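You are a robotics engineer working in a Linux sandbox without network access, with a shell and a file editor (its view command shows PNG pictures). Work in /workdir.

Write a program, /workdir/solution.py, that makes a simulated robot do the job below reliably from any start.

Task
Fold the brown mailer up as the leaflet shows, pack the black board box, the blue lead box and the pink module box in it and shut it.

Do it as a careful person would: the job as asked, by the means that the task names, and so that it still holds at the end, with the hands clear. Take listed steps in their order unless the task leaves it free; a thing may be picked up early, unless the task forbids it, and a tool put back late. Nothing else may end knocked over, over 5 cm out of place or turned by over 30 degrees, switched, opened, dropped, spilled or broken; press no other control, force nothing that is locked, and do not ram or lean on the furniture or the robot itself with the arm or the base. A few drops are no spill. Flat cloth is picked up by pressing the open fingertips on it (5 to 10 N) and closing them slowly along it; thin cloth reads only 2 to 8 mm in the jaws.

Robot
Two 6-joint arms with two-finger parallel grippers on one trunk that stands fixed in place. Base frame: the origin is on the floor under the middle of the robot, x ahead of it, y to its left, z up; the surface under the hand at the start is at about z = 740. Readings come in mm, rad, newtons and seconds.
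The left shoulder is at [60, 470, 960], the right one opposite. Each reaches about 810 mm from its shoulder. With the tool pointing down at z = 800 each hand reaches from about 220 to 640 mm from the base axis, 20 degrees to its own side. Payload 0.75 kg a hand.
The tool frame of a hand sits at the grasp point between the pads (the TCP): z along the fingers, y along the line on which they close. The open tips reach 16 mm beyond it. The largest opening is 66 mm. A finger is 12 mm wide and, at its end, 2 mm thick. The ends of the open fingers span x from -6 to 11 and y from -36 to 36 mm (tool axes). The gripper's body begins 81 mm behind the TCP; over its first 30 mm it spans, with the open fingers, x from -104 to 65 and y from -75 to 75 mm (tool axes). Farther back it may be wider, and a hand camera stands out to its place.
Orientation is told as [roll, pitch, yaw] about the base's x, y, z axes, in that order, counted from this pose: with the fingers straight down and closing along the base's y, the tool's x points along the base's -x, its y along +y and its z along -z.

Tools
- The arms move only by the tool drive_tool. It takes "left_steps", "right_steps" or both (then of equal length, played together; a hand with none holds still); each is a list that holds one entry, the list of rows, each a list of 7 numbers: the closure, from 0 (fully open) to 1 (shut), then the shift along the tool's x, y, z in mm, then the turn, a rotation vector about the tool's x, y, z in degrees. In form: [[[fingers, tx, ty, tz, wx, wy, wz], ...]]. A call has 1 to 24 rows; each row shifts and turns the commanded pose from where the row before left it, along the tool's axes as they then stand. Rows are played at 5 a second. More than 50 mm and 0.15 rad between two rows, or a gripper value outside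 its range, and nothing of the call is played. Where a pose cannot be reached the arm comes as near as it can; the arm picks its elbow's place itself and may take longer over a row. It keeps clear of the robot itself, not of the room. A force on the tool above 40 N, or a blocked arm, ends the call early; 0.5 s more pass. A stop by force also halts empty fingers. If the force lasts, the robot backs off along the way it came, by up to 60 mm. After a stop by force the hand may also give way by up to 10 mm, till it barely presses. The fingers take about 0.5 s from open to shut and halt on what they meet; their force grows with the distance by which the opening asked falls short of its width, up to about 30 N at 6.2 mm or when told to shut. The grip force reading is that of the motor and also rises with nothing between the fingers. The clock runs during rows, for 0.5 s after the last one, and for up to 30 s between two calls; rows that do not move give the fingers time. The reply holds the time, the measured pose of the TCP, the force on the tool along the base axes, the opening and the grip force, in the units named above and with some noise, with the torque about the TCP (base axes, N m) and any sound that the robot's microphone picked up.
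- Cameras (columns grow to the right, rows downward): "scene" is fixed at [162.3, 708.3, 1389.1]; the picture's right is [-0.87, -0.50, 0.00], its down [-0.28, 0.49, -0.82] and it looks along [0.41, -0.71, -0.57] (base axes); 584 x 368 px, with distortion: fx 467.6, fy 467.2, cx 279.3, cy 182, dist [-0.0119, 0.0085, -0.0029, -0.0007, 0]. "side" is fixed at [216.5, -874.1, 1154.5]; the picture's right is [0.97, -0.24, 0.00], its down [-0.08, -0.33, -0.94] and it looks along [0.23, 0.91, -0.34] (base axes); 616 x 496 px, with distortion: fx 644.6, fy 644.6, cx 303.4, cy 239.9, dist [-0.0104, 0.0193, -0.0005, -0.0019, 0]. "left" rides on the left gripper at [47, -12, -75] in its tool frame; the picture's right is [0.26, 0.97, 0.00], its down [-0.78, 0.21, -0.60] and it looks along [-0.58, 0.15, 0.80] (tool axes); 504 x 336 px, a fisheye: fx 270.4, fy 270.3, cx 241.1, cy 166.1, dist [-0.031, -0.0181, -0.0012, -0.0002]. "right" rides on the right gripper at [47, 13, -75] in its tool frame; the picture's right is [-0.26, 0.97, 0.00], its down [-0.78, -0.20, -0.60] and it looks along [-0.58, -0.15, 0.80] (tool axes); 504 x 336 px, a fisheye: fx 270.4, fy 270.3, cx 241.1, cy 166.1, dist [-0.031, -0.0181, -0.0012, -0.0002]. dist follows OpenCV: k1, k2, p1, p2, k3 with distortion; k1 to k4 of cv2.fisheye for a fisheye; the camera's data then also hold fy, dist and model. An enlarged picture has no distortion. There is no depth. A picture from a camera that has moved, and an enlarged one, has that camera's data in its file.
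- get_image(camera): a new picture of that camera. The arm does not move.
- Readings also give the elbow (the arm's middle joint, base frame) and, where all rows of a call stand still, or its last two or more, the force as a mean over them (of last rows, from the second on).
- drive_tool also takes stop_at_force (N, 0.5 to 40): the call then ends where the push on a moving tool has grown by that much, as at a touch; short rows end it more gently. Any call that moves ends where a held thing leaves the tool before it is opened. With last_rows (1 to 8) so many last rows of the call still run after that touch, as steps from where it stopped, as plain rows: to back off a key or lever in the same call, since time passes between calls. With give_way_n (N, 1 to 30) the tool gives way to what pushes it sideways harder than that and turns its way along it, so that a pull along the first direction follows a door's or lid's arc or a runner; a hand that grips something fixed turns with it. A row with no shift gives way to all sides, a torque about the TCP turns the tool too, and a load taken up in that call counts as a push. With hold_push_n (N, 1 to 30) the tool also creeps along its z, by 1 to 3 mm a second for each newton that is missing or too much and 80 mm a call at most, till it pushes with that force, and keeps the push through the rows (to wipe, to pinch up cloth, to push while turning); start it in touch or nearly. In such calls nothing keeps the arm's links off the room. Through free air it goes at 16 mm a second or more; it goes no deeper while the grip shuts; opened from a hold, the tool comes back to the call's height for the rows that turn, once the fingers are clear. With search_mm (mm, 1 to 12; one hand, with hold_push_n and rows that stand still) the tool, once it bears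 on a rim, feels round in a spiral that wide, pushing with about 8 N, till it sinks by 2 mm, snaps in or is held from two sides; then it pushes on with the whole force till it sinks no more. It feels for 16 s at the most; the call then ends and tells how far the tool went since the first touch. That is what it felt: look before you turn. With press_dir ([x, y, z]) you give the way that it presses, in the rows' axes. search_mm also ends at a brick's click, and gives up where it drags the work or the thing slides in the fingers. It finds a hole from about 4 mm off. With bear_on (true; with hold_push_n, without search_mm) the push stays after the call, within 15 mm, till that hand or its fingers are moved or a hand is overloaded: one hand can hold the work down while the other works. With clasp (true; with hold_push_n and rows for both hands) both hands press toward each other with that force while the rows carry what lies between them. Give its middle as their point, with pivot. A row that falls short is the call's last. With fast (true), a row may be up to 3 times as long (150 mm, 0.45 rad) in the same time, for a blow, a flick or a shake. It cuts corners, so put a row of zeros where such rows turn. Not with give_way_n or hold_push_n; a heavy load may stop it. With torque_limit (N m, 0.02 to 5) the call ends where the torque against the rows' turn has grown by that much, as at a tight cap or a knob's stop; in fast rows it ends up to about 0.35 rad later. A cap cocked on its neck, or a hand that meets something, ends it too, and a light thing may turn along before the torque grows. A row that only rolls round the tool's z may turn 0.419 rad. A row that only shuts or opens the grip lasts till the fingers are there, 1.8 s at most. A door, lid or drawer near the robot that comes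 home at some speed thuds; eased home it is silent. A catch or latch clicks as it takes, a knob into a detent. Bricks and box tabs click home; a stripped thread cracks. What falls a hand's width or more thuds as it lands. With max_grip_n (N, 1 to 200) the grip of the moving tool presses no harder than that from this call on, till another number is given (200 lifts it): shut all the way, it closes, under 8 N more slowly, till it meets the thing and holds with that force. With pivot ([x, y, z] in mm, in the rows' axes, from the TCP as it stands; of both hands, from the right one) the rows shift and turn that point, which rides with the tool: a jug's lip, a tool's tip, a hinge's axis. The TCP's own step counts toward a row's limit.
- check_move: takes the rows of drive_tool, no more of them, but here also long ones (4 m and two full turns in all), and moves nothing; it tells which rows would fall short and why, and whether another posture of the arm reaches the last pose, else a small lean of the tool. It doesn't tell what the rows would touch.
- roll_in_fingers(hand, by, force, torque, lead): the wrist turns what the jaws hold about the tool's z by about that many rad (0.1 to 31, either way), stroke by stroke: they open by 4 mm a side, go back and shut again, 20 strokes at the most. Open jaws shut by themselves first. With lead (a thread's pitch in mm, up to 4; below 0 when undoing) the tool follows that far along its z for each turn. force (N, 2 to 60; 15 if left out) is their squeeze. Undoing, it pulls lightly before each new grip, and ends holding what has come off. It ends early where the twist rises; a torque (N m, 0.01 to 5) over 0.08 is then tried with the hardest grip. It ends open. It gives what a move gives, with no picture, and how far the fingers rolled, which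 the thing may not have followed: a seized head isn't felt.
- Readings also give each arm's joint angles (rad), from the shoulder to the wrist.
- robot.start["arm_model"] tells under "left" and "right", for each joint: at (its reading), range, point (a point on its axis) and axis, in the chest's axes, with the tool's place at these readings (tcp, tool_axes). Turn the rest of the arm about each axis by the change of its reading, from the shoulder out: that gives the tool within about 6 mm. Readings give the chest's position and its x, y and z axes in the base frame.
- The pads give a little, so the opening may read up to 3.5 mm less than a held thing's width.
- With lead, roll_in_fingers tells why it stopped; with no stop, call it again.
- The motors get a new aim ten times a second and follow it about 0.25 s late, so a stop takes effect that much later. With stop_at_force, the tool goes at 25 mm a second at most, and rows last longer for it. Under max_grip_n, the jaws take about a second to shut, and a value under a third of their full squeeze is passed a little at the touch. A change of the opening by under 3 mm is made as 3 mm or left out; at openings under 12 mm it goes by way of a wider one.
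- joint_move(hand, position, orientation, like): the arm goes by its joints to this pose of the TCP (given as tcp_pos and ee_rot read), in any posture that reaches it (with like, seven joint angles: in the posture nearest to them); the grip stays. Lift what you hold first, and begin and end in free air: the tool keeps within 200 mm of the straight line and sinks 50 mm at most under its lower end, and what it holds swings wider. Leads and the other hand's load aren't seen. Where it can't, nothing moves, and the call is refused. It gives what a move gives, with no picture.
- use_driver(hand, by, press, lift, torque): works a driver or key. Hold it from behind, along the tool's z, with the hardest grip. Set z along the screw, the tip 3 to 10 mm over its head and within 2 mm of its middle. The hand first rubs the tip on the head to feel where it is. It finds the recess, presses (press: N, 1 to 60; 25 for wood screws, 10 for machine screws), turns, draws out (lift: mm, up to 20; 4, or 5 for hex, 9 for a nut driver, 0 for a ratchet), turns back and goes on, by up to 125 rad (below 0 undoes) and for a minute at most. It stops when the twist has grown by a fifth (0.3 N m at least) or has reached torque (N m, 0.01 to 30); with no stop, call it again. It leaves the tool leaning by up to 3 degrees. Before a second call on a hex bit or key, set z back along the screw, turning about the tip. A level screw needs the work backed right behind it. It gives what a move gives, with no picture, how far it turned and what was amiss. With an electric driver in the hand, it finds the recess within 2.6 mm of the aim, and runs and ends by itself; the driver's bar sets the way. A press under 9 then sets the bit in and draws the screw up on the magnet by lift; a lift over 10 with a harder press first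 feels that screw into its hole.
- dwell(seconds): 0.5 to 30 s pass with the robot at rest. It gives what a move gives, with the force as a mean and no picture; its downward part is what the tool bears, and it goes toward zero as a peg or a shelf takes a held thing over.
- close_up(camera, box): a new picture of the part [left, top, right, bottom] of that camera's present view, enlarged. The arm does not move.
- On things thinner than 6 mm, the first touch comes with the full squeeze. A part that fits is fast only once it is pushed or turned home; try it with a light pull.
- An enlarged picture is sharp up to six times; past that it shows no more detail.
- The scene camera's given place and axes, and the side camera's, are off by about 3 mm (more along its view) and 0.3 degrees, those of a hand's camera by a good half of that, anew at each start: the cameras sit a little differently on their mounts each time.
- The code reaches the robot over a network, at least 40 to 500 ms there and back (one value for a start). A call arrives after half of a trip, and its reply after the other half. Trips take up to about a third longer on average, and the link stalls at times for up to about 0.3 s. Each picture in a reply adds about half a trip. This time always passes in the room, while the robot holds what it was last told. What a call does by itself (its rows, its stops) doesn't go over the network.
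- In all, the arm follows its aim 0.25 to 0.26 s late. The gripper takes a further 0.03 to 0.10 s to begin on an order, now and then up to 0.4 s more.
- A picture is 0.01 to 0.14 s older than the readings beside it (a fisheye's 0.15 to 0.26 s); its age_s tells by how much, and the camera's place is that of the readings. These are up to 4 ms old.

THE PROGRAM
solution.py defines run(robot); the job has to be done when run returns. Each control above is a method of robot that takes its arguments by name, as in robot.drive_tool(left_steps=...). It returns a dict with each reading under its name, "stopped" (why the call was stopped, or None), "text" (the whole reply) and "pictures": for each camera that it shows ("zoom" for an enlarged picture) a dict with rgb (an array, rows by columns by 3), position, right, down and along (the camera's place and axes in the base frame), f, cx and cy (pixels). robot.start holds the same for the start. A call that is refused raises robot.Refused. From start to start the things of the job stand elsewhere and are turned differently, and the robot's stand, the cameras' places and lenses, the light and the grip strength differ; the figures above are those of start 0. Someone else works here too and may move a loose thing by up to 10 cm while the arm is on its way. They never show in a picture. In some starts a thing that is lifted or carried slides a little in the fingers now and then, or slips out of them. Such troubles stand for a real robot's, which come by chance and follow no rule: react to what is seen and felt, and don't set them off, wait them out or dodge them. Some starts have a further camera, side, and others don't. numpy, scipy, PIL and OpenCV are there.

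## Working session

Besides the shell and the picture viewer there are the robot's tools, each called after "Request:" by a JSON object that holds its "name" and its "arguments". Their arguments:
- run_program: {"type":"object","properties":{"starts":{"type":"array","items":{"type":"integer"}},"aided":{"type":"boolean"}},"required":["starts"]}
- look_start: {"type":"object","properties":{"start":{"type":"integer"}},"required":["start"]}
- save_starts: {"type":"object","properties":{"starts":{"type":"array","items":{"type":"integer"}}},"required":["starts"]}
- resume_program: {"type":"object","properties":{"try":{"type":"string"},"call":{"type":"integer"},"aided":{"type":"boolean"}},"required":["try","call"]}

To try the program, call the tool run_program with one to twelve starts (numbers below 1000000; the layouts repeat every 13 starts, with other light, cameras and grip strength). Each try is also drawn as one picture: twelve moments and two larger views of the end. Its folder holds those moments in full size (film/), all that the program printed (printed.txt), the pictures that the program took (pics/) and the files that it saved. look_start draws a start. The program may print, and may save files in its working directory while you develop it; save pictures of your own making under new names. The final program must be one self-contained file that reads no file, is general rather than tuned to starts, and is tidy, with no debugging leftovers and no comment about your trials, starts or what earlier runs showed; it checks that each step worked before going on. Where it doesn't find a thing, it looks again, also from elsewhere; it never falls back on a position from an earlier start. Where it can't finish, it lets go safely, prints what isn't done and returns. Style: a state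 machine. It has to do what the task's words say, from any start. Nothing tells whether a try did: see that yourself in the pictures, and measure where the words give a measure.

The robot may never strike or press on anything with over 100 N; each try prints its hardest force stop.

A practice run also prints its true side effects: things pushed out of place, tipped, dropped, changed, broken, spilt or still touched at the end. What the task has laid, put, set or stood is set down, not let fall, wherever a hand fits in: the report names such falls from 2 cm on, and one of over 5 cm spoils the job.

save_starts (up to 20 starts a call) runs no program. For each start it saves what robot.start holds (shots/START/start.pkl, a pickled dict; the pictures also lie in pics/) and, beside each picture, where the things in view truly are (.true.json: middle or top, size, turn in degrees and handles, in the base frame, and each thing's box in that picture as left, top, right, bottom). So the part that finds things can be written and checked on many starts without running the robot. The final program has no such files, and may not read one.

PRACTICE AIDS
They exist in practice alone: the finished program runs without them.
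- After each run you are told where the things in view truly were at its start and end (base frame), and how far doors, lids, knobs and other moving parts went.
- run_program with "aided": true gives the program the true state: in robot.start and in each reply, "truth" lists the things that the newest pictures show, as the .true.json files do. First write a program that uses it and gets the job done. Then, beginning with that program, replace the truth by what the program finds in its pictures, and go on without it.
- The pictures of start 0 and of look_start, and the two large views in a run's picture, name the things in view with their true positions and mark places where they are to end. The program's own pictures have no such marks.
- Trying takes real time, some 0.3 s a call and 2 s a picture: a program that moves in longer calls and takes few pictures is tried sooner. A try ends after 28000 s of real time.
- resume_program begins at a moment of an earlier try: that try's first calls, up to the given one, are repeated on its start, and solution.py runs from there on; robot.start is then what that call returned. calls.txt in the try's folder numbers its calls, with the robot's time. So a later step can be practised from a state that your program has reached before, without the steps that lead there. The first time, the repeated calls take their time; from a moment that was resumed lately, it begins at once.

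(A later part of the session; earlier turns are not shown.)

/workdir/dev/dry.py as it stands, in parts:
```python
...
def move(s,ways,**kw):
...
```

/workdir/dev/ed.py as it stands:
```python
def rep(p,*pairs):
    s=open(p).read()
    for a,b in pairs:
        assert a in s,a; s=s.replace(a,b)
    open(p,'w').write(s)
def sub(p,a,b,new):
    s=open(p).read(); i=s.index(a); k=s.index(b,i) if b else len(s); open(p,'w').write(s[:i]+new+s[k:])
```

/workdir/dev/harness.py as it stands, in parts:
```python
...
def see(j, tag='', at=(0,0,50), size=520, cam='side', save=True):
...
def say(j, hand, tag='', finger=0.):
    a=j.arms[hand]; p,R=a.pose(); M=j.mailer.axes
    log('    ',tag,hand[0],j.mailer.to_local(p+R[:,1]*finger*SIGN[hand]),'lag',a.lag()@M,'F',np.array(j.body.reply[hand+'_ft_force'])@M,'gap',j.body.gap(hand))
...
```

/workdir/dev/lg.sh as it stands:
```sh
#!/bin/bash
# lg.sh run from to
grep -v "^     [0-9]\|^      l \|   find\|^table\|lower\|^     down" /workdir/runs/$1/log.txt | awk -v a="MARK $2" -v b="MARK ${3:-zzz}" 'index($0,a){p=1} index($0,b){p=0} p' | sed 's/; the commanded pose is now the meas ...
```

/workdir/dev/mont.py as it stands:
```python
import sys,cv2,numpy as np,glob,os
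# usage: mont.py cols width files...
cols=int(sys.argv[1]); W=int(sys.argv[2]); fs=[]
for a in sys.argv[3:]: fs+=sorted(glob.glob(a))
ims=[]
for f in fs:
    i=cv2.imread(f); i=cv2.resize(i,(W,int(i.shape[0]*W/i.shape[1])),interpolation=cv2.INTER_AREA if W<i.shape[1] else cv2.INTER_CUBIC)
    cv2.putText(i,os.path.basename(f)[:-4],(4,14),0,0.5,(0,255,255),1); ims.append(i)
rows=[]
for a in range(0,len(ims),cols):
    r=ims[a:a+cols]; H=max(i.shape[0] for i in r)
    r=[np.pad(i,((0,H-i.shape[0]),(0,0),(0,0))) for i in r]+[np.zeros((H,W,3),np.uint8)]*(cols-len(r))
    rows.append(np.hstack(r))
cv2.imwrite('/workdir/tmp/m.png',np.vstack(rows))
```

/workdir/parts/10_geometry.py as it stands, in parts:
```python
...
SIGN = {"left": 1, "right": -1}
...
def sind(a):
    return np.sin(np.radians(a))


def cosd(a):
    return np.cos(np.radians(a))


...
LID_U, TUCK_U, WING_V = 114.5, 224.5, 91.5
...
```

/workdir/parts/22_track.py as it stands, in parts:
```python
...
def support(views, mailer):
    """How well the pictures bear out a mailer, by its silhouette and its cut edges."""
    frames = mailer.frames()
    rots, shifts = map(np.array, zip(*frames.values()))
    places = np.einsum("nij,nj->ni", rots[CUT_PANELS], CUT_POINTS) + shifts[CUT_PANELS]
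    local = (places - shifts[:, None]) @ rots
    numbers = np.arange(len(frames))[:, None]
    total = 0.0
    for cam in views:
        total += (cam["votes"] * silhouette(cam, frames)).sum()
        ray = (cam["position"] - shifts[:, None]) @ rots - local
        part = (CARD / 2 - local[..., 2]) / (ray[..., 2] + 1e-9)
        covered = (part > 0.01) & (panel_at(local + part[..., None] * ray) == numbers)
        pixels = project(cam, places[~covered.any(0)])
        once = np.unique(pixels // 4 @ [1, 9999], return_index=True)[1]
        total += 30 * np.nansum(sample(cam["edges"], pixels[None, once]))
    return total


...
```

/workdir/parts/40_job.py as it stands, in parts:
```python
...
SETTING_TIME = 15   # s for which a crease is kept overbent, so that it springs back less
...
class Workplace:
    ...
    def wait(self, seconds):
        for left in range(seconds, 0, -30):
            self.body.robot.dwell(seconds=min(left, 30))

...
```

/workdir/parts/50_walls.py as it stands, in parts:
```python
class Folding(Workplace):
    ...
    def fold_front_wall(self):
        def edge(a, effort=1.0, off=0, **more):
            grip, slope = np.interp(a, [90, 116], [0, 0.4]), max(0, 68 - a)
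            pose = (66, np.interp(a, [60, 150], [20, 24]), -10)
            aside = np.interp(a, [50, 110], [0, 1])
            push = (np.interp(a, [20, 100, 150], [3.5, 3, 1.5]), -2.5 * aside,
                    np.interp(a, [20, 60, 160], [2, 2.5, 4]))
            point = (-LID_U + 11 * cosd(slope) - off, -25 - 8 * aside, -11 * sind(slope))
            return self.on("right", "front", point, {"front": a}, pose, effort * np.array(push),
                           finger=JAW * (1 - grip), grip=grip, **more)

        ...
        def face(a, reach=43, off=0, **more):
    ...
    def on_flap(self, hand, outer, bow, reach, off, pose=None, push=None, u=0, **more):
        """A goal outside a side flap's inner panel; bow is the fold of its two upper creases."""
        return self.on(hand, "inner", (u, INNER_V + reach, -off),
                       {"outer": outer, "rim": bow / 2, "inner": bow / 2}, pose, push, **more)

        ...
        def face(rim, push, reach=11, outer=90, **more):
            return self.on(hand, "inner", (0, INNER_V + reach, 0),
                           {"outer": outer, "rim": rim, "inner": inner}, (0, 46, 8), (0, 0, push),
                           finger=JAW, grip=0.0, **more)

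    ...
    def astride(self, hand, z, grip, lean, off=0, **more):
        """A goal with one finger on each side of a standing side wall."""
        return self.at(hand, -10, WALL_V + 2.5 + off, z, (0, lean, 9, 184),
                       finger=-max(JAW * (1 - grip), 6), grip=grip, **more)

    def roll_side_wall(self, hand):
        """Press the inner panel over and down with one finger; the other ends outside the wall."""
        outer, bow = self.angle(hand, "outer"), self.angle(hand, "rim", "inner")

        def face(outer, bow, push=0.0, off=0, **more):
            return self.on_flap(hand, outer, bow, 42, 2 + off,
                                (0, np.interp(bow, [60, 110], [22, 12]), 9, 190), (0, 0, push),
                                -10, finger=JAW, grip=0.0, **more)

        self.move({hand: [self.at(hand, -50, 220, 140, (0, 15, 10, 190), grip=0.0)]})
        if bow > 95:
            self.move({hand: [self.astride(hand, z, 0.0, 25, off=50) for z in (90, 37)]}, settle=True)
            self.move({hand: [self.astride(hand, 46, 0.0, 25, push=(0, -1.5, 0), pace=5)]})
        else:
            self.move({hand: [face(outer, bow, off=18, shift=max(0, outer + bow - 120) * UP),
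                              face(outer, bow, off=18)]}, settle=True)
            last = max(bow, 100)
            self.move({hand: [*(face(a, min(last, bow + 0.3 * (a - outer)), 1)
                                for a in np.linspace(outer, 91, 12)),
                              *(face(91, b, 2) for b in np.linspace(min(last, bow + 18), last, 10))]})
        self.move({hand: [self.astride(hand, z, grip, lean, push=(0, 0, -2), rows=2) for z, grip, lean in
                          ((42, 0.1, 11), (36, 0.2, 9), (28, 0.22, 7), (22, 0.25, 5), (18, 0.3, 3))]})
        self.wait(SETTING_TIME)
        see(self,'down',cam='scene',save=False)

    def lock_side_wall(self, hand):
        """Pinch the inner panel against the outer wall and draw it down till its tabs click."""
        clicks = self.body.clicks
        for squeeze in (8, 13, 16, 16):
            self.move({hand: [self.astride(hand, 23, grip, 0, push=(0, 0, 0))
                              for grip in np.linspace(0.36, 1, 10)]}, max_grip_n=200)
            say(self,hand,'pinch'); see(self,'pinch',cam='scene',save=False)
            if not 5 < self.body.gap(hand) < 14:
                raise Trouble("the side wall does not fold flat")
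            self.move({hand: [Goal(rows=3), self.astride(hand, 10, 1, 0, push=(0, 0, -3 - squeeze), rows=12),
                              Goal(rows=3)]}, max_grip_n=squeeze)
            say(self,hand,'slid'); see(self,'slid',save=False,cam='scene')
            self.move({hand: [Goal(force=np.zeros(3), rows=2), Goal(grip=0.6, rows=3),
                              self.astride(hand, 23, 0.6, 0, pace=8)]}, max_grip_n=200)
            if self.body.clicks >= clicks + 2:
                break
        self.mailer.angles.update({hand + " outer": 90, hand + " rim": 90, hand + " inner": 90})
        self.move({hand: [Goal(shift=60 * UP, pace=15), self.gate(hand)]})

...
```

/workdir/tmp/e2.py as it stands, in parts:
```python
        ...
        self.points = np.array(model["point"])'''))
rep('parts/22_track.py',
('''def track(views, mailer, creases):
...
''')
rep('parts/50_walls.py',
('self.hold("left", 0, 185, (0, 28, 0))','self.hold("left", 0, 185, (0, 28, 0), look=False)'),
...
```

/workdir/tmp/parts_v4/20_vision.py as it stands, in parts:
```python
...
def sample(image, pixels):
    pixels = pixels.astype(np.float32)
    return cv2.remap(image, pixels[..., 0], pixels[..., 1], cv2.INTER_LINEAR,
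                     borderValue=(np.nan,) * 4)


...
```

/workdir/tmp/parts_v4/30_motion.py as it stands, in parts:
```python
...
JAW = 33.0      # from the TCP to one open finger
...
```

```bash
cd /workdir; cat parts/30_motion.py
```

```text
# ---------------------------------------------------------------- arms

TIP = 16.0      # from the TCP to the fingertips
WRIST = 216.0   # from the fingertips back to the wrist
REACH = 604.0   # from the shoulder to the wrist, at the most
JAW = 33.0      # from the TCP to one open finger


class Trouble(Exception):
    """A step did not go as meant."""


class Goal:
    """A waypoint of the fingertips, in the base frame. What is left out stays as it is.

    finger picks a point beside the middle, force is what the tips are to push with,
    pace is the mm per row and rows the least number of rows."""

    def __init__(self, point=None, axes=None, shift=(0, 0, 0), grip=None, force=None,
                 finger=0.0, pace=30.0, rows=1):
        self.point, self.axes, self.shift, self.finger = point, axes, shift, finger
        self.grip, self.force, self.pace, self.rows = grip, force, pace, rows


class Arm:
    """One soft arm: its joints as read, as aimed at, and the pose that is commanded."""

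    STIFFNESS = np.array([43.0, 265.0, 227.0, 10.0, 37.0, 10.4])    # N m per rad
    DEAD_BAND = np.radians([0.1, 0.08, 0.1, 0.25, 0.2, 0.5])

    def __init__(self, start, hand):
        self.kin = Kinematics(start, hand)
        self.q = self.kin.home
        self.offsets, self.sense, self.grip = np.zeros(6), np.zeros(6), 0.0
        self.let_be()

    def let_be(self):
        """Take the place where the arm stands as its aim and command."""
        self.aim, self.command = self.q, self.kin.forward(self.q)
        self.force, self.trim = np.zeros(3), np.zeros(6)

    def pose(self, q=None):
        """The true fingertip point and tool axes."""
        tcp, axes = self.kin.forward((self.q if q is None else q) + self.offsets)
        return tcp + TIP * axes[:, 2], axes

    def lag(self):
        return self.pose()[0] - self.pose(self.aim)[0]

    def solve(self, tip, axes, q):
        q, miss = self.kin.inverse(tip - TIP * axes[:, 2], axes, q + self.offsets)
        return q - self.offsets, miss

    def spare_reach(self, tip, axes):
        """By how many mm the wrist stays inside its reach at this pose."""
        wrist = tip - WRIST * axes[:, 2]
        return REACH - np.linalg.norm(wrist - self.kin.chain(self.q)[2][1])

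    def ease(self, tip, axes):
        """How well a pose suits the arm; below zero it is too near a joint's stop, the end of
        the reach or the straight wrist."""
        seeds = ([*self.kin.home[:5], spin] for spin in (0, -2, 2))
        q, miss = min((self.solve(tip, axes, np.array(q)) for q in seeds), key=lambda found: found[1])
        to_stop = np.abs(self.kin.limits - q[:, None]).min()
        return min(self.spare_reach(tip, axes), 150 * (q[4] - 0.3), 200 * (to_stop - 0.08)) - miss

    def plan(self, goals):
        """Joint angles, grip and force, row by row."""
        steps = [(self.aim, self.grip, self.force)]
        for goal in goals:
            steps += self.leg(goal, *steps[-1])
        return steps[1:]

    def leg(self, goal, q, grip, force):
        """The rows to one goal; the wrist spins the long way round if its stop is in the way."""
        tip, axes = self.pose(q)
        start = tip + goal.finger * axes[:, 1]
        way = (start if goal.point is None else goal.point) + goal.shift - start
        change = np.eye(3) if goal.axes is None else axes.T @ goal.axes
        tilt = unit(np.cross(UP, change[:, 2])) * np.arccos(np.clip(change[2, 2], -1, 1))
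        spin = to_rotvec(from_rotvec(-tilt) @ change)[2]
        gain = np.zeros(3) if goal.force is None else goal.force - force
        grip = grip if goal.grip is None else goal.grip
        paths = []
        for spin in (spin, spin - np.copysign(2 * np.pi, spin)):
            count = int(np.ceil(max(goal.rows, np.linalg.norm(way) / goal.pace,
                                    np.linalg.norm([*tilt, spin]) / 0.105)))
            steps, joints, worst = [], q, 0.0
            for part in np.arange(1, count + 1) / count:
                now = axes @ from_rotvec(tilt * part) @ from_rotvec(spin * part * UP)
                joints, miss = self.solve(start + way * part - goal.finger * now[:, 1], now, joints)
                steps.append((joints, grip, force + gain * part))
                worst = max(worst, miss)
            if worst < 6:
                return steps
            if miss < 6:
                paths.append((worst, steps))
        if not paths:
            raise Trouble(f"the place {np.round(start + way)} is out of reach")
        return min(paths, key=lambda path: path[0])[1]

    def lead(self, q, force):
        """How far the joints must be commanded ahead to beat friction and to push."""
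        tcp, axes, points, joints = self.kin.chain(q + self.offsets)
        torque = np.cross(joints, tcp + TIP * axes[:, 2] - points) @ force / 1000
        shoulder = np.interp(np.hypot(*(tcp - points[1])[:2]), [330, 600], [0.5, 1.3])
        friction = np.where(self.sense > 0, [0.3, 0.45, 0.35, 0.2, 0.15, 0.2],
                            [0.3, shoulder, 0.4, 0.2, 0.15, 0.2])
        return torque / self.STIFFNESS + np.radians(friction) * self.sense + self.trim

    def row(self, q, grip, force):
        self.sense = np.clip(self.sense + (q - self.aim) / np.radians(0.1), -1, 1)
        self.aim, self.grip, self.force = q, grip, force
        (tcp, axes), (new_tcp, new_axes) = self.command, self.kin.forward(q + self.lead(q, force))
        shift, swing = axes.T @ (new_tcp - tcp), to_rotvec(axes.T @ new_axes)
        scale = 1 / max(1, np.linalg.norm(shift) / 49.5, np.linalg.norm(swing) / 0.149)
        self.command = (tcp + axes @ shift * scale, axes @ from_rotvec(swing * scale))
        return [float(grip), *(shift * scale).tolist(), *np.degrees(swing * scale).tolist()]

    def correct(self):
        """Lead on the joints that stick short of their aim."""
        miss = self.aim - self.q
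        off = np.abs(miss) > self.DEAD_BAND
        onward = np.sign(miss) == np.sign(self.sense)
        self.trim = np.where(off, (self.trim + 0.8 * miss) * onward, self.trim)
        self.sense = np.where(off, np.sign(miss), self.sense)
        return [(self.aim, self.grip, self.force)]


class Body:
    """Both arms, moved along waypoints."""

    def __init__(self, robot):
        self.robot, self.reply, self.clicks = robot, robot.start, 0
        self.arms = {hand: Arm(robot.start, hand) for hand in HANDS}

    def move(self, ways, settle=False, **options):
        """ways gives a list of goals for each hand that is to move; they run together."""
        plans = {hand: self.arms[hand].plan(goals) for hand, goals in ways.items()}
        for hand in ways:
            self.arms[hand].trim = np.zeros(6)
        self.play(plans, **options)
        for _ in range(3 if settle else 0):
            lagging = [hand for hand in ways if np.linalg.norm(self.arms[hand].lag()) > 1.2]
            if lagging:
                self.play({hand: self.arms[hand].correct() for hand in lagging})

    def play(self, plans, carrying=False, **options):
        """Send the rows. Card that slips from between the fingers ends a call; unless
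        something is being carried, the rest of the rows follow."""
        first, length = 0, max(map(len, plans.values()))
        while first < length:
            indices = range(first, min(first + 24, length))
            steps = {hand + "_steps": [[self.arms[hand].row(*plan[min(i, len(plan) - 1)])
                                        for i in indices]] for hand, plan in plans.items()}
            self.reply = self.robot.drive_tool(**steps, **options)
            for hand, arm in self.arms.items():
                arm.q = np.array(self.reply[hand + "_joint angles"])[Kinematics.JOINTS]
            self.clicks += self.reply["text"].count("click")
            stopped = self.reply["stopped"]
            if not stopped and "out of reach" not in self.reply["text"]:
                first += 24
                continue
            for hand in HANDS if stopped else plans:
                arm = self.arms[hand]
                plans.setdefault(hand, [(arm.aim, arm.grip, arm.force)])
                arm.let_be()
            slip = re.search(r"row (\d+).*left the tool", stopped or "")
            if carrying or not slip:
                raise Trouble(f"the arm was stopped: {stopped or 'out of reach'}")
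            first = min(first + max(1, int(slip[1])), length - 1)

    def gap(self, hand):
        return self.reply[hand + "_finger_gap"]


# ---------------------------------------------------------------- cameras

class Eyes:
    """Takes pictures and knows how far each camera sits from its given place."""

    def __init__(self, robot, body):
        self.robot, self.body, self.arms = robot, body, body.arms
        self.fixed = {name: dict(view, rgb=None, shape=view["rgb"].shape[1::-1])
                      for name, view in robot.start["pictures"].items() if name in ("scene", "side")}
        self.nudges = {name: np.zeros(6) for name in [*HANDS, *self.fixed]}
        self.white = {}

    def shoot(self, name, middle=None):
        """A picture. That of a fixed camera is enlarged round the middle, if one is given."""
        if name in self.fixed and middle is not None:
            whole = self.fixed[name]
            reach = 290 * whole["f"] / np.linalg.norm(middle - whole["position"]) * np.array([1, 0.75])
            box = np.clip(project(whole, middle) + [-reach, reach], 0, whole["shape"]).astype(int)
            if (box[1] - box[0]).min() > 40:
                reply = self.robot.close_up(camera=name, box=box.ravel().tolist())
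                return dict(reply["pictures"]["zoom"], name=name)
        view = dict(self.robot.get_image(camera=name)["pictures"][name], name=name)
        if name in HANDS:
            arm = self.arms[name]
            view.update(q=arm.q, hidden=hidden_pixels(view, *arm.kin.forward(arm.q), self.body.gap(name)))
        return view

    def learn_colours(self, views):
        for name in {view["name"] for view in views}:
            found = [table_colour(view) for view in views if view["name"] == name]
            found = [colour for colour in found if colour is not None]
            self.white[name] = np.median(found, 0) if found else np.full(3, 180.0)
        for view in views:
            view["colours"] = balanced(view, self.white[view["name"]])

    def placed(self, view):
        """A picture with its camera's true place."""
        cam = nudged_camera(view, self.nudges[view["name"]])
        if view["name"] not in HANDS:
            return cam
        arm = self.arms[view["name"]]
        tcp, axes = arm.kin.forward(view["q"])
        true_tcp, true_axes = arm.kin.forward(view["q"] + arm.offsets)
        rot = true_axes @ axes.T
        return moved_camera(cam, rot, true_tcp - rot @ tcp)

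    def look(self, *names, middle=None):
        views = [self.shoot(name, middle) for name in names]
        return [self.placed(dict(view, colours=balanced(view, self.white[view["name"]])))
                for view in views]

    def calibrate(self, views, mailer):
        """Fit the blank's place, the joints' offsets and the cameras' mounts to the pictures."""
        def model(x):
            blocks = x[3:].reshape(-1, 6)
            for hand, block in zip(HANDS, blocks):
                self.arms[hand].offsets = np.radians(block)
            self.nudges = dict(zip(self.nudges, blocks[2:]))
            return [self.placed(view) for view in views], mailer.changed(PLACE, x)

        spreads = ([15, 15, 4] + [1.5, 0.5, 0.6, 3, 0.7, 3] * 2 + ([1.7] * 3 + [0.18] * 3) * 2
                   + [3, 3, 6, 0.3, 0.3, 0.3] * len(self.fixed))
        x, _, agree = fit_contours(model, spreads, [40, 40, 30, 20, 12, 6, 4, 3])
        return model(x)[1], agree
```

```bash
cd /workdir; W=175 dev/lg.sh 070_start18 side_wall_right1 pack_black1 | grep -v "GLANCE\|glance"; for s in 22 23 24; do W=175 dev/lg.sh 070_start$s side_wall_right1 pack_black1 | grep "near\|bent\|pinch\|click"; done
```

```text
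MARK side_wall_right1 408 t=778
     met 0.9 r [   0.3 -224.1    0.7] lag [1.3 0.9 1.1] F [ -2.  -11.2   8.5] gap 66.0
LOOK 441 405 -20 1.1 err 2.3 -0.6 0.1 RO=-0(-0) RR=4(0) RI=16(20) |
     near r [  -0.2 -100.4   76.1] lag [-0.3 -0.6 -0.8] F [ 1.9  1.  -0.5] gap 65.6
     bent r [ -0.8 -85.4  58.3] lag [-2.   1.1 -3.2] F [-4.  -1.7  8.3] gap 64.8
LOOK 459 405 -20 1.2 err 2.3 -1.1 0.2 RO=44(90) RR=58(58) RI=20(21) |
     pinch r [ -6.9 -99.5  25.6] lag [2.7 0.3 2.5] F [ 1.3  0.8 -0.5] gap 8.8
   ! 470 ['heard: click, click']
     slid r [ -8.  -99.3   7.9] lag [ 1.6  0.4 -2.2] F [2.4 1.8 8.1] gap 9.7
     seat r [ -5.2 -85.8  65.1] lag [-0.2  0.2  4.1] F [-6.1 -4.1 20. ] gap 0.0
LOOK 490 407 -21 1.3 err 1.9 -0.2 0.3 RO=90(90) front=88(88) back=89(89) | RI=87
MARK side_wall_left1 490 t=1000
     met 1.5 l [ -2.5 223.9   0.8] lag [-1.9 -1.   0.6] F [-3.7 13.4  6.8] gap 66.0
LOOK 522 407 -21 1.3 err 1.5 -1.1 0.3 LO=-0(1) LR=25(4) LI=-1(21) | RI=87
     near l [ -0.  101.4  73.3] lag [ 0.5  2.4 -3.3] F [ 3.3 -1.  -1.8] gap 66.0
     bent l [-0.2 85.6 59.9] lag [-1.3 -0.6 -0.5] F [-4.5  3.5 10.4] gap 65.3
LOOK 542 408 -21 1.2 err 1.8 -1.1 0.2 LO=43(90) LR=74(58) LI=2(21) | RI=87
     pinch l [-11.7  93.8  16.9] lag [-2.2 -5.9 -6.1] F [ 5.2 -9.1 -3.3] gap 50.3
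TROUBLE the side wall does not fold flat ['do_side_wall', 'lock_side_wall']
MARK recover1 552 t=1174
LOOK 569 410 -20 0.9 err 2.3 -0.7 -0.1 LO=50(52) LR=66(22) LI=16(63) | LFE=88 RI=87
MARK side_wall_left2 569 t=1199
   ! 592 ['stopped in row 4 (left hand): the force on the tool passed its limit at 40 N
TROUBLE the arm was stopped: stopped in row 4 (left hand): the force on the tool passed its limit at 40 N
MARK recover2 592 t=1250
LOOK 609 413 -23 -0.3 err 2.3 -0.8 -0.3 LO=51(52) LR=49(67) LI=27(7) | RI=87
MARK side_wall_left3 609 t=1273
     pinch l [ -9.6 100.5  24.4] lag [0.  0.8 1.4] F [ 1.  -3.1  1.9] gap 8.7
   ! 636 ['heard: click, click']
     slid l [-11.4 100.8   4.3] lag [-1.8  1.  -5.7] F [ 2.7 -3.7  8.5] gap 9.5
     seat l [-8.5 84.9 65.6] lag [-3.5 -1.1  4.6] F [-4.2  5.5 21.9] gap 0.0
LOOK 656 414 -22 -0.5 err 1.7 -0.2 -0.5 LO=89(90) front=90(91) back=89(90) | LFE=90 LI=86 LR=94 RI=87
     near r [  -0.8 -100.9   76.8] lag [-0.9 -0.5 -0.3] F [ 2.2 -0.5 -0.7] gap 65.9
     bent r [ -0.6 -85.8  58.8] lag [-1.8  0.5 -3.3] F [-5.9 -4.4 12.2] gap 65.0
     pinch r [ -6.4 -99.3  23.4] lag [3.2 0.4 0.3] F [ 1.2  2.2 -1.1] gap 8.6
   ! 529 ['heard: click, click']
     near l [  0.1 100.9  76. ] lag [-0.1  0.1 -1.2] F [-0.1  0.1  0.9] gap 65.4
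     bent l [-4.  83.8 59.1] lag [-5.1 -2.3 -3.1] F [-4.6  2.9  9.1] gap 64.5
     pinch l [-7.5 97.4 26.2] lag [ 2.1 -2.3  3.1] F [ 1.4 -0.4 -0.4] gap 13.1
     pinch l [-4.7 99.6 26.2] lag [ 4.9 -0.1  3.1] F [ 2.4 -3.2 -0.7] gap 8.8
   ! 612 ['heard: click, click']
     near r [   0.  -101.6   77.3] lag [-0.2 -0.2 -0.1] F [-0.5 -1.  -2.4] gap 66.0
     bent r [ -0.4 -85.3  58.8] lag [-1.6  1.  -4.2] F [-3.2 -0.3  8.7] gap 65.2
     pinch r [ -7.2 -99.9  23.4] lag [ 2.4 -0.2  0.3] F [ 1.3  2.6 -2.3] gap 8.8
   ! 491 ['heard: click, click']
     near l [-0.4 99.4 77.6] lag [-0.3 -0.7  0.7] F [ 0.5  0.7 -0.9] gap 66.0
     bent l [-0.8 86.8 58.9] lag [-1.6  0.7 -2.8] F [-3.2  4.6 10.9] gap 65.3
     pinch l [-8.6 99.8 23. ] lag [ 1.  0. -0.] F [ 2.1 -1.9 -1.8] gap 8.8
   ! 573 ['heard: click, click']
     near r [   0.4 -100.3   77.5] lag [0.3 0.3 0.3] F [-0.3 -2.7 -0.9] gap 66.0
     bent r [  2.3 -86.6  57.6] lag [ 1.4 -0.3 -4.6] F [-1.2 -1.1  8.5] gap 65.1
     pinch r [ -6.5 -99.8  22.6] lag [ 3.1 -0.  -0.5] F [ 1.1  2.  -4.7] gap 8.7
   ! 518 ['heard: click, click']
     near l [ -0.1 100.2  75.3] lag [-0.   0.7 -1.5] F [-3.1  2.4  2.8] gap 66.0
     bent l [-1.  87.8 61.2] lag [-2.   1.7  0.4] F [-4.   2.4  9.2] gap 65.3
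     pinch l [-10.7 100.2  27.4] lag [-1.1  0.4  4.3] F [ 1.3 -2.5 -5.8] gap 8.7
   ! 601 ['heard: click, click']
```

```bash
cd /workdir; python3 - <<'E'
import sys; sys.path.insert(0,'dev')
from ed import rep
rep('parts/50_walls.py',
("""            point = (-LID_U + 11 * cosd(slope) - off, -25 - 8 * aside, -11 * sind(slope))
""","""            clear = np.interp(a, [30, 70], [0, 90])
            point = (-LID_U + 11 * cosd(slope) - off * cosd(clear), -25 - 8 * aside,
                     -11 * sind(slope) - off * sind(clear))
"""),
("""        self.move({hand: [self.astride(hand, z, grip, lean, push=(0, 0, -2), rows=2) for z, grip, lean in
                          ((42, 0.1, 11), (36, 0.2, 9), (28, 0.22, 7), (22, 0.25, 5), (18, 0.3, 3))]})
        self.wait(SETTING_TIME)
        see(self,'down',cam='scene',save=False)
""","""        say(self,hand,'rolled',JAW); see(self,'rolled',at=(0,SIGN[hand]*70,50),size=300,cam='scene')
        self.move({hand: [self.astride(hand, z, grip, lean, push=(0, 0, -2), rows=2) for z, grip, lean in
                          ((42, 0.1, 11), (36, 0.2, 9), (28, 0.22, 7), (22, 0.25, 5), (18, 0.3, 3))]})
        self.wait(SETTING_TIME)
        say(self,hand,'down',JAW*.7); see(self,'down',at=(0,SIGN[hand]*70,50),size=300,cam='scene')
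"""),
("""            last = max(bow, 100)
""","""            say(self,hand,'before',JAW); see(self,'before',at=(0,SIGN[hand]*70,50),size=300,cam='scene')
            last = max(bow, 100)
"""))
rep('parts/22_track.py',
("""        total += 30 * np.nansum(sample(cam["edges"], pixels[None, once]))
""","""        total += 30 * np.nansum(sample(cam["edges"], pixels[None, once])) if len(once) else 0
"""))
E
echo "SEE=True; UNTIL='recover'" | python3 dev/mk.py 070_start18 side_wall_left1; grep -n "sample(" parts/*.py | cut -c1-150
```

```text
070_start18 call 490
parts/20_vision.py:44:def sample(image, pixels):
parts/20_vision.py:61:    seen = sample(cam["rgb"].astype(np.float32),
parts/20_vision.py:97:        colours = sample(cam["colours"], project(cam, grid))
parts/20_vision.py:148:            keep = sample(mask, beyond).sum(1) < 0.2
parts/20_vision.py:165:        colours = sample(cam["colours"],
parts/22_track.py:55:        total += 30 * np.nansum(sample(cam["edges"], pixels[None, once])) if len(once) else 0
parts/25_items.py:59:    colours = sample(cam["colours"], project(cam, grid))
parts/25_items.py:97:        colours = sample(cam["colours"], project(cam, grid))
parts/40_job.py:242:                self.bare = self.bare | is_table(sample(cam["colours"], project(cam, TABLE_MAP)))
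```

Request:
{"name": "resume_program", "arguments": {"try": "070_start18", "call": 490, "aided": true}}

```text
start 18: the program ran to its end; ended at 1725 s after 382 calls; force stops 0; side effects: none; picture: runs/071_start18/film.png
truly, at the start (base frame, mm): brown mailer middle [322.0, 14.0, 741.0], turned -84.0 degrees; black board box middle [491.0, -435.0, 749.0], turned 21.0 degrees; brown mailer inside top [326.0, 15.0, 743.0], turned -84.0 degrees; blue lead box middle [567.0, 263.0, 750.0], turned -77.0 degrees; pink module box middle [413.0, -306.0, 757.0], turned 126.0 degrees; brown mailer left outer wall middle [308.0, 146.0, 741.0], turned to -0.0 degrees (shut 90.0, open 0.0); brown mailer left back ear middle [393.0, 147.0, 741.0], turned to 0.0 degrees (shut 90.0, open 0.0); brown mailer back wall middle [407.0, 23.0, 741.0], turned to -0.0 degrees (shut 90.0, open 0.0); brown mailer right inner wall middle [342.0, -181.0, 741.0], turned to 0.0 degrees (shut 90.0, open 0.0); brown mailer left wall top middle [305.0, 178.0, 741.0], turned to 0.0 degrees (shut 90.0, open 0.0); brown mailer right wall top middle [339.0, -150.0, 741.0], turned to 0.0 degrees (shut 90.0, open 0.0); brown mailer left front ear middle [225.0, 130.0, 741.0], turned to -0.0 degrees (shut 90.0, open 0.0); brown mailer front wall middle [237.0, 6.0, 741.0], turned to 0.0 degrees (shut 90.0, open 0.0); brown mailer left inner wall middle [302.0, 210.0, 741.0], turned to 0.0 degrees (shut 90.0, open 0.0); brown mailer left lid wing middle [480.0, 144.0, 741.0], turned to 0.0 degrees (shut 90.0, open 0.0); brown mailer right back ear middle [418.0, -101.0, 741.0], turned to 0.0 degrees (shut 90.0, open 0.0)
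truly, at the end (base frame, mm): brown mailer middle [412.0, -22.0, 741.0], turned -89.0 degrees; black board box middle [422.0, -77.0, 752.0], turned 7.0 degrees; brown mailer inside top [416.0, -22.0, 743.0], turned -89.0 degrees; blue lead box middle [420.0, 31.0, 753.0], turned 176.0 degrees; pink module box middle [415.0, -24.0, 760.0], turned -177.0 degrees; brown mailer left wall top middle [410.0, 79.0, 799.0], turned to 93.0 degrees (shut 90.0, open 0.0); brown mailer right wall top middle [415.0, -122.0, 799.0], turned to 92.4 degrees (shut 90.0, open 0.0); brown mailer left front ear middle [378.0, 78.0, 769.0], turned to 89.7 degrees (shut 90.0, open 0.0); brown mailer right front ear middle [383.0, -123.0, 769.0], turned to 89.5 degrees (shut 90.0, open 0.0); brown mailer left lid wing middle [411.0, 70.0, 776.0], turned to 90.8 degrees (shut 90.0, open 0.0); brown mailer right lid wing middle [415.0, -113.0, 776.0], turned to 90.5 degrees (shut 90.0, open 0.0); brown mailer left outer wall middle [410.0, 82.0, 771.0], turned to 89.5 degrees (shut 90.0, open 0.0); brown mailer left inner wall middle [410.0, 75.0, 771.0], turned to 86.3 degrees (shut 90.0, open 0.0); brown mailer right outer wall middle [415.0, -125.0, 771.0], turned to 89.5 degrees (shut 90.0, open 0.0); brown mailer right inner wall middle [415.0, -118.0, 771.0], turned to 86.9 degrees (shut 90.0, open 0.0); brown mailer lid middle [413.0, -22.0, 797.0], turned to 91.5 degrees (shut 90.0, open 0.0)
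truly, parts that move: brown mailer left outer wall turns from 90 (shut) to 0 (open) degrees: -0 at the start, -1.5 to 90.5 on the way, 89.5 at the end; brown mailer left back ear turns from 90 (shut) to 0 (open) degrees: 0 at the start, -71.7 to 148.7 on the way, 89.5 at the end; brown mailer back wall turns from 90 (shut) to 0 (open) degrees: -0 at the start, -0.1 to 160.1 on the way, 91.3 at the end; brown mailer right inner wall turns from 90 (shut) to 0 (open) degrees: 0 at the start, 0 to 109.7 on the way, 86.9 at the end; brown mailer left wall top turns from 90 (shut) to 0 (open) degrees: 0 at the start, -0.8 to 98.8 on the way, 93 at the end; brown mailer right wall top turns from 90 (shut) to 0 (open) degrees: 0 at the start, -0.2 to 98.9 on the way, 92.4 at the end; brown mailer left front ear turns from 90 (shut) to 0 (open) degrees: -0 at the start, -59.8 to 157.9 on the way, 89.7 at the end; brown mailer front wall turns from 90 (shut) to 0 (open) degrees: 0 at the start, 0 to 156.7 on the way, 89.4 at the end
ALL DONE
 .. lid1
```

```bash
cd /workdir; W=175 dev/lg.sh 071_start18 side_wall_left1 pack_black1 | grep -v "GLANCE\|glance" | sed 's/back=[0-9]* front=[0-9]*//; s/RBE.*//'; grep "   down" runs/071_start18/log.txt; python3 dev/mont.py 3 500 "runs/071_start18/s0[3-5].png"; sed -n '543,553p' runs/070_start18/calls.txt | cut -c1-200
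```

```text
MARK side_wall_left1 490 t=0
     met 1.5 l [ -2.4 223.5   1.6] lag [-1.9 -1.5  1.4] F [-3.4 12.6  7.9] gap 66.0
LOOK 522 407 -22 1.2 err 2.1 -0.8 0.2 LO=1(1) LR=-0(1) LI=22(22) | RI=87
  T 0 up (405.0, -22.0, 741.0, 1.0, 0)  LI=32 LO=90 LR=8 
     near l [ -0.1 101.2  75.3] lag [ 0.3  1.8 -1.5] F [ 3.1 -0.4 -0.4] gap 66.0
  T 1 near (405.0, -22.0, 741.0, 1.0, 0)  LI=24 LO=90 LR=3 
     bent l [-1.  85.2 59.2] lag [-2.1 -0.9 -1.6] F [-5.   3.3 10.6] gap 65.3
  T 2 bent (405.0, -21.0, 741.0, 1.0, 0)  LBE=91 LFE=94 LI=24 LO=90 LR=92 
LOOK 545 408 -22 0.9 err 1.6 -1.3 -0.1 LO=45(90) LR=57(57) LI=22(22) | RI=87
     before l [ -8.5 140.4  95.9] lag [1.5 0.5 0.1] F [ 0.1 -1.   0.7] gap 66.0
  T 3 before (406.0, -21.0, 741.0, 1.0, 0)  LI=22 LO=46 LR=57 
     rolled l [-10.2  55.9  56.5] lag [-0.3  0.8 -2.5] F [-2.1  3.3  1.9] gap 66.0
  T 4 rolled (406.0, -21.0, 741.0, 1.0, 0)  LBE=89 LFE=94 LI=28 LO=78 LR=82 
  T 5 down (406.0, -21.0, 741.0, 1.0, 0)  LBE=90 LFE=92 LI=39 LO=90 LR=99 
     pinch l [-7.  99.8 23.3] lag [2.6 0.1 0.3] F [ 0.7 -0.  -0.2] gap 8.7
  T  pinch (406.0, -22.0, 741.0, 1.0, 0)  LBE=90 LFE=90 LI=110 LO=90 LR=70 
   ! 560 ['heard: click, click']
     slid l [-9.2 99.2  5.9] lag [ 0.3 -0.5 -4.2] F [ 2.5 -0.9  8.6] gap 9.5
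  T  slid (406.0, -22.0, 741.0, 1.0, 0)  LBE=90 LFE=90 LI=100 LO=90 LR=80 
     seat l [-5.2 84.9 65.4] lag [-0.2 -1.1  4.4] F [-3.6  4.7 18.9] gap 0.0
LOOK 581 409 -20 0.7 err 1.4 0.2 -0.3 LO=89(90) front=89(89) back=89(90) | LFE=90 LI=87 RI=87
     down l [-4.9 59.5 21.1] lag [ 1.8 -0.2  0.2] F [-2.7  4.   2.6] gap 45.7
543 1141.9 s drive_tool
544 1143.5 s drive_tool
545 1145.0 s drive_tool
546 1145.9 s drive_tool
547 1146.7 s drive_tool
548 1147.6 s drive_tool
549 1152.7 s drive_tool
550 1155.9 s drive_tool
551 1171.5 s dwell
552 1174.2 s drive_tool
553 1176.0 s drive_tool
```

View /workdir/tmp/m.png

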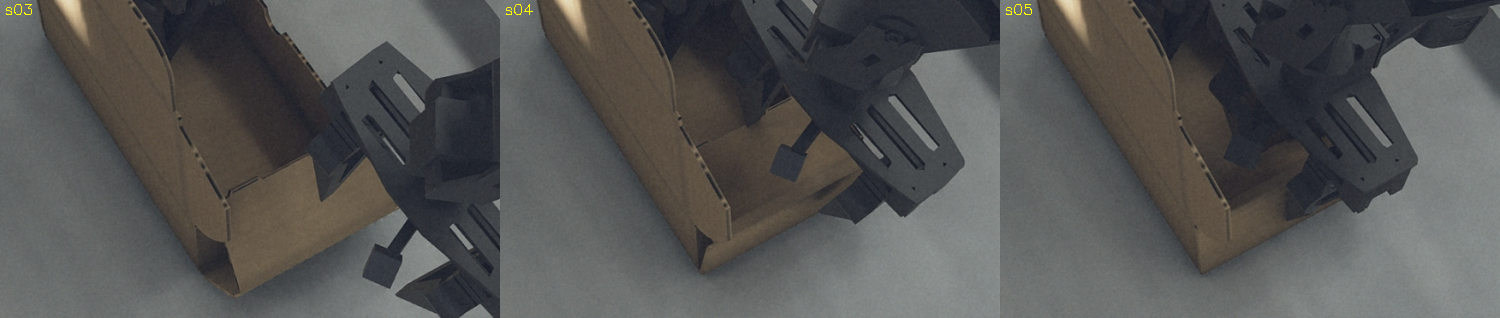

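```bash
cd /workdir; sed -n '586,593p' runs/070_start18/calls.txt; grep -n "^WALL_V\|INNER_V\|EDGE_V" parts/10_geometry.py | head -4; python3 - <<'E'
import sys; sys.path.insert(0,'dev')
from ed import rep
rep('parts/50_walls.py',
("""        def face(outer, bow, push=0.0, off=0, **more):
            return self.on_flap(hand, outer, bow, 42, 2 + off,
                                (0, np.interp(bow, [60, 110], [22, 12]), 9, 190), (0, 0, push),
                                -10, finger=JAW, grip=0.0, **more)
""","""        def face(outer, bow, push=0.0, off=0, grip=0.0, **more):
            return self.on_flap(hand, outer, bow, 39, 2 + off,
                                (0, np.interp(bow, [60, 110], [22, 12]), 9, 190), (0, 0, push),
                                -10, finger=JAW * (1 - grip), grip=grip, **more)
"""),
("""            last = max(bow, 100)
            self.move({hand: [*(face(a, min(last, bow + 0.3 * (a - outer)), 1)
                                for a in np.linspace(outer, 91, 12)),
                              *(face(91, b, 2) for b in np.linspace(min(last, bow + 18), last, 10))]})
""","""            self.move({hand: [*(face(a, min(100, bow + 0.3 * (a - outer)), 1)
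                                for a in np.linspace(outer, 91, 12)),
                              face(91, 100, 2, rows=5),
                              *(face(91, 100, 2, grip=grip) for grip in (0.05, 0.1, 0.15, 0.2))]})
"""),
("""((42, 0.1, 11), (36, 0.2, 9), (28, 0.22, 7), (22, 0.25, 5), (18, 0.3, 3))""","""((41, 0.23, 11), (33, 0.28, 9), (27, 0.33, 6), (22, 0.38, 3))"""),
("np.linspace(0.36, 1, 10)","np.linspace(0.44, 1, 9)"),
("say(self,hand,'rolled',JAW)","say(self,hand,'rolled',JAW*.8)"),
("say(self,hand,'down',JAW*.7)","say(self,hand,'low',JAW*.62)"),
)
E
echo "SEE=True; UNTIL='pack'" | python3 dev/mk.py 070_start18 side_wall_left1
```

```text
586 1238.8 s drive_tool
587 1240.4 s drive_tool
588 1241.3 s drive_tool
589 1242.2 s drive_tool
590 1243.0 s drive_tool
591 1248.2 s drive_tool
592 1249.5 s drive_tool
593 1251.6 s drive_tool
113:EAR_V, RIM_V, INNER_V, EDGE_V = 100.0, 161.4, 168.0, 225.0
143:                 [(-54, RIM_V), (-54, INNER_V), (54, INNER_V), (54, RIM_V)]),
144:                ("inner", side + " rim", INNER_V,
145:                 [(-54, INNER_V), (-51.5, EDGE_V), (-40, EDGE_V), (-38, 228), (-21, 228),
070_start18 call 490
```

Request:
{"name": "resume_program", "arguments": {"try": "070_start18", "call": 490, "aided": true}}

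```text
start 18: the program ran to its end; ended at 1213 s after 91 calls; force stops 0; side effects: none; picture: runs/072_start18/film.png
truly, at the start (base frame, mm): brown mailer middle [322.0, 14.0, 741.0], turned -84.0 degrees; black board box middle [491.0, -435.0, 749.0], turned 21.0 degrees; brown mailer inside top [326.0, 15.0, 743.0], turned -84.0 degrees; blue lead box middle [567.0, 263.0, 750.0], turned -77.0 degrees; pink module box middle [413.0, -306.0, 757.0], turned 126.0 degrees; brown mailer left outer wall middle [308.0, 146.0, 741.0], turned to -0.0 degrees (shut 90.0, open 0.0); brown mailer left back ear middle [393.0, 147.0, 741.0], turned to 0.0 degrees (shut 90.0, open 0.0); brown mailer back wall middle [407.0, 23.0, 741.0], turned to -0.0 degrees (shut 90.0, open 0.0); brown mailer right inner wall middle [342.0, -181.0, 741.0], turned to 0.0 degrees (shut 90.0, open 0.0); brown mailer left wall top middle [305.0, 178.0, 741.0], turned to 0.0 degrees (shut 90.0, open 0.0); brown mailer right wall top middle [339.0, -150.0, 741.0], turned to 0.0 degrees (shut 90.0, open 0.0); brown mailer left front ear middle [225.0, 130.0, 741.0], turned to -0.0 degrees (shut 90.0, open 0.0); brown mailer front wall middle [237.0, 6.0, 741.0], turned to 0.0 degrees (shut 90.0, open 0.0); brown mailer left inner wall middle [302.0, 210.0, 741.0], turned to 0.0 degrees (shut 90.0, open 0.0); brown mailer left lid wing middle [480.0, 144.0, 741.0], turned to 0.0 degrees (shut 90.0, open 0.0); brown mailer right back ear middle [418.0, -101.0, 741.0], turned to 0.0 degrees (shut 90.0, open 0.0)
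truly, at the end (base frame, mm): brown mailer middle [407.0, -21.0, 741.0], turned -89.0 degrees; black board box middle [491.0, -435.0, 749.0], turned 21.0 degrees; brown mailer inside top [411.0, -20.0, 743.0], turned -89.0 degrees; blue lead box middle [549.0, 345.0, 750.0], turned -164.0 degrees; pink module box middle [353.0, -419.0, 757.0], turned 10.0 degrees; brown mailer left lid wing middle [463.0, 94.0, 855.0], turned to 0.1 degrees (shut 90.0, open 0.0); brown mailer right lid wing middle [468.0, -133.0, 855.0], turned to -4.5 degrees (shut 90.0, open 0.0); brown mailer left wall top middle [405.0, 80.0, 799.0], turned to 92.7 degrees (shut 90.0, open 0.0); brown mailer right wall top middle [409.0, -121.0, 799.0], turned to 92.5 degrees (shut 90.0, open 0.0); brown mailer tuck flap middle [466.0, -20.0, 935.0], turned to 0.1 degrees (shut 90.0, open 0.0); brown mailer left front ear middle [374.0, 79.0, 769.0], turned to 89.5 degrees (shut 90.0, open 0.0); brown mailer left outer wall middle [405.0, 83.0, 771.0], turned to 89.5 degrees (shut 90.0, open 0.0); brown mailer right outer wall middle [409.0, -124.0, 771.0], turned to 89.5 degrees (shut 90.0, open 0.0); brown mailer left inner wall middle [405.0, 76.0, 771.0], turned to 86.6 degrees (shut 90.0, open 0.0); brown mailer right inner wall middle [409.0, -117.0, 771.0], turned to 86.8 degrees (shut 90.0, open 0.0); brown mailer lid middle [465.0, -20.0, 854.0], turned to -0.3 degrees (shut 90.0, open 0.0)
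truly, parts that move: brown mailer left outer wall turns from 90 (shut) to 0 (open) degrees: -0 at the start, -0.1 to 90.5 on the way, 89.5 at the end; brown mailer left back ear turns from 90 (shut) to 0 (open) degrees: 0 at the start, 0 to 90 on the way, 89.5 at the end; brown mailer back wall turns from 90 (shut) to 0 (open) degrees: -0 at the start, -0 to 89.5 on the way, 89.5 at the end; brown mailer right inner wall turns from 90 (shut) to 0 (open) degrees: 0 at the start, 0 to 86.8 on the way, 86.8 at the end; brown mailer left wall top turns from 90 (shut) to 0 (open) degrees: 0 at the start, -0.4 to 99.1 on the way, 92.7 at the end; brown mailer right wall top turns from 90 (shut) to 0 (open) degrees: 0 at the start, 0 to 92.7 on the way, 92.5 at the end; brown mailer left front ear turns from 90 (shut) to 0 (open) degrees: -0 at the start, -0 to 94.4 on the way, 89.5 at the end; brown mailer front wall turns from 90 (shut) to 0 (open) degrees: 0 at the start, 0 to 89.4 on the way, 89.4 at the end
 .. pack_black1
```

```bash
cd /workdir; cat > dev/sw.sh <<'E'
#!/bin/bash
R=$(ls /workdir/runs | tail -1)
W=175 /workdir/dev/lg.sh ${1:-$R} side_wall pack_black1 | grep -v "GLANCE\|glance\|  met \|seat\| up (" | sed 's/back=[0-9]* front=[0-9]*//; s/[LR][BF]E=[0-9-]* //g; s/(40[^)]*)//; s/(39[^)]*)//; s/(41[^)]*)//'
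E
chmod +x dev/sw.sh; dev/sw.sh
```

```text
MARK side_wall_left1 490 t=0
LOOK 522 407 -21 1.3 err 1.5 -0.4 0.3 LO=1(1) LR=8(1) LI=15(22) | RI=87
     near l [ 1.4 96.1 80.2] lag [ 1.  -3.   3.6] F [-0.9  1.6 -1. ] gap 66.0
  T 1 near   LI=28 LO=90 LR=6 RI=87 RO=90 RR=93
     bent l [-0.5 84.1 59.7] lag [-1.7 -2.  -0.9] F [-2.9  0.2  7.6] gap 65.1
  T 2 bent   LI=32 LO=89 LR=83 RI=87 RO=90 RR=93
LOOK 545 408 -21 1.0 err 2.2 -1.4 -0.0 LO=43(89) LR=61(52) LI=11(22) | RI=87
     before l [-12.  150.4  90.9] lag [-2.4  0.3 -1.2] F [ 0.2 -0.2  0.1] gap 66.0
  T 3 before   LI=22 LO=44 LR=52 RI=87 RO=90 RR=93
     rolled l [-10.9  59.9  56.8] lag [-1.   1.9 -2.7] F [-2.9  4.5 -0.3] gap 52.7
  T 4 rolled   LI=31 LO=84 LR=75 RI=87 RO=90 RR=93
     low l [-4.3 65.4 23.9] lag [ 2.9  0.4 -0.5] F [-1.8  4.   3.1] gap 38.4
  T 5 down   LI=42 LO=90 LR=99 RI=87 RO=90 RR=93
     pinch l [-6.2 99.9 25.8] lag [3.4 0.2 2.8] F [ 0.6  1.8 -1.6] gap 8.8
  T  pinch   LI=110 LO=90 LR=70 RI=87 RO=90 RR=93
   ! 560 ['heard: click, click']
     slid l [ -7.4 100.1   7.3] lag [ 2.2  0.4 -2.7] F [ 0.8 -1.3 10. ] gap 9.5
  T  slid   LI=100 LO=90 LR=81 RI=87 RO=90 RR=92
LOOK 581 409 -21 0.9 err 2.0 0.2 -0.1 LO=89(90) front=89(89) back=89(90) | LI=87 RI=87
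```

```bash
cd /workdir; sed -i 's/for squeeze in (8, 13, 16, 16):/for squeeze in (8, 12, 12):/' parts/50_walls.py; for s in "23 pack_blue1" "24 pack_pink1"; do set -- $s; awk -v a="MARK $2" 'index($0,a){p=1} /MARK recover/{p=0} p' runs/070_start$1/log.txt | grep -v "glance\|GLANCE\|find" | cut -c1-170; grep -A3 "MARK recover" runs/070_start$1/log.txt | cut -c1-200; done
```

```text
MARK pack_blue1 642 t=1515
hover blue 110 ('true', [393.0, 329.0, 750.0], -172.0, 0)
hover blue 35.0 ('true', [393.0, 329.0, 750.0], -172.0, 0)
     lower l [ 21.3 357.5   9. ] lag [-2.7 -3.  -3.6] F [-0.5 -0.4  1. ] gap 65.9
     lower l [ 23.6 356.8   5. ] lag [-2.9 -5.5 -3.6] F [-1.6  0.8  1.3] gap 65.9
     picked l [ 24.4 356.3   5.4] lag [ 0.5 -3.1  0.4] F [ 1.  -1.3 -0.3] gap 48.4
     lower l [-3.2 45.2 55.6] lag [-1.8  3.1 -7.9] F [-3.1  4.2  0.4] gap 48.3
     lower l [-0.5 39.8 55.6] lag [-0.3  1.  -2.2] F [-2.5  4.8  0.6] gap 48.3
TROUBLE something is in the way of the hand ['do_pack', 'put', 'lower']
MARK recover1 674 t=1566
LOOK 687 400 -36 4.3 err 7.8 -2.6 0.3 | LFE=90 LI=86 RI=87
  items black [  5.7 -33.5  12. ] 2 t0
MARK pack_blue2 687 t=1586
MARK pack_pink1 716 t=1444
     lower r [ 7.1 -2.8 28.4] lag [ 5.1  1.9 -3.7] F [0.8 0.8 1.2] gap 0.0
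     lower r [ 7.7 -0.7 31.7] lag [ 5.8 -0.3 -3.9] F [-4.1 -4.8  0.1] gap 0.0
     lower r [ 8.3  0.3 10.3] lag [ 7.1 -1.5 -4.6] F [-3.4 -4.6  0.8] gap 0.0
hover pink 110 ('true', [317.0, -423.0, 757.0], 10.0, 0)
hover pink 48.0 ('true', [317.0, -423.0, 757.0], 10.0, 0)
     lower r [ -84.6 -397.4   25.5] lag [ 3.   2.6 -0.4] F [ 0.4 -1.   1.3] gap 65.5
     lower r [ -88.1 -398.    17.7] lag [ 1.6  4.3 -0.7] F [0.4 0.7 1.7] gap 65.5
     picked r [ -87.3 -397.6   18.2] lag [-0.6  2.1  0.2] F [-0.4 -1.6  0.9] gap 41.4
     lower r [-1.  -1.1 67.1] lag [  1.4  -2.8 -10.1] F [-2.4 -4.6  0.4] gap 41.4
     lower r [ 1.3  3.6 68.3] lag [ 4.7 -0.8 -4.8] F [-2.4 -4.5  0. ] gap 41.4
TROUBLE something is in the way of the hand ['do_pack', 'put', 'lower']
MARK recover1 765 t=1522
LOOK 778 410 -15 1.4 err 4.9 6.2 0.4 | LBE=90 RI=87
  items black [  5.1 -49.1  12. ] 1 t0 blue [ 5.  57.9 13. ] -3 t0
MARK pack_pink2 778 t=1539
```

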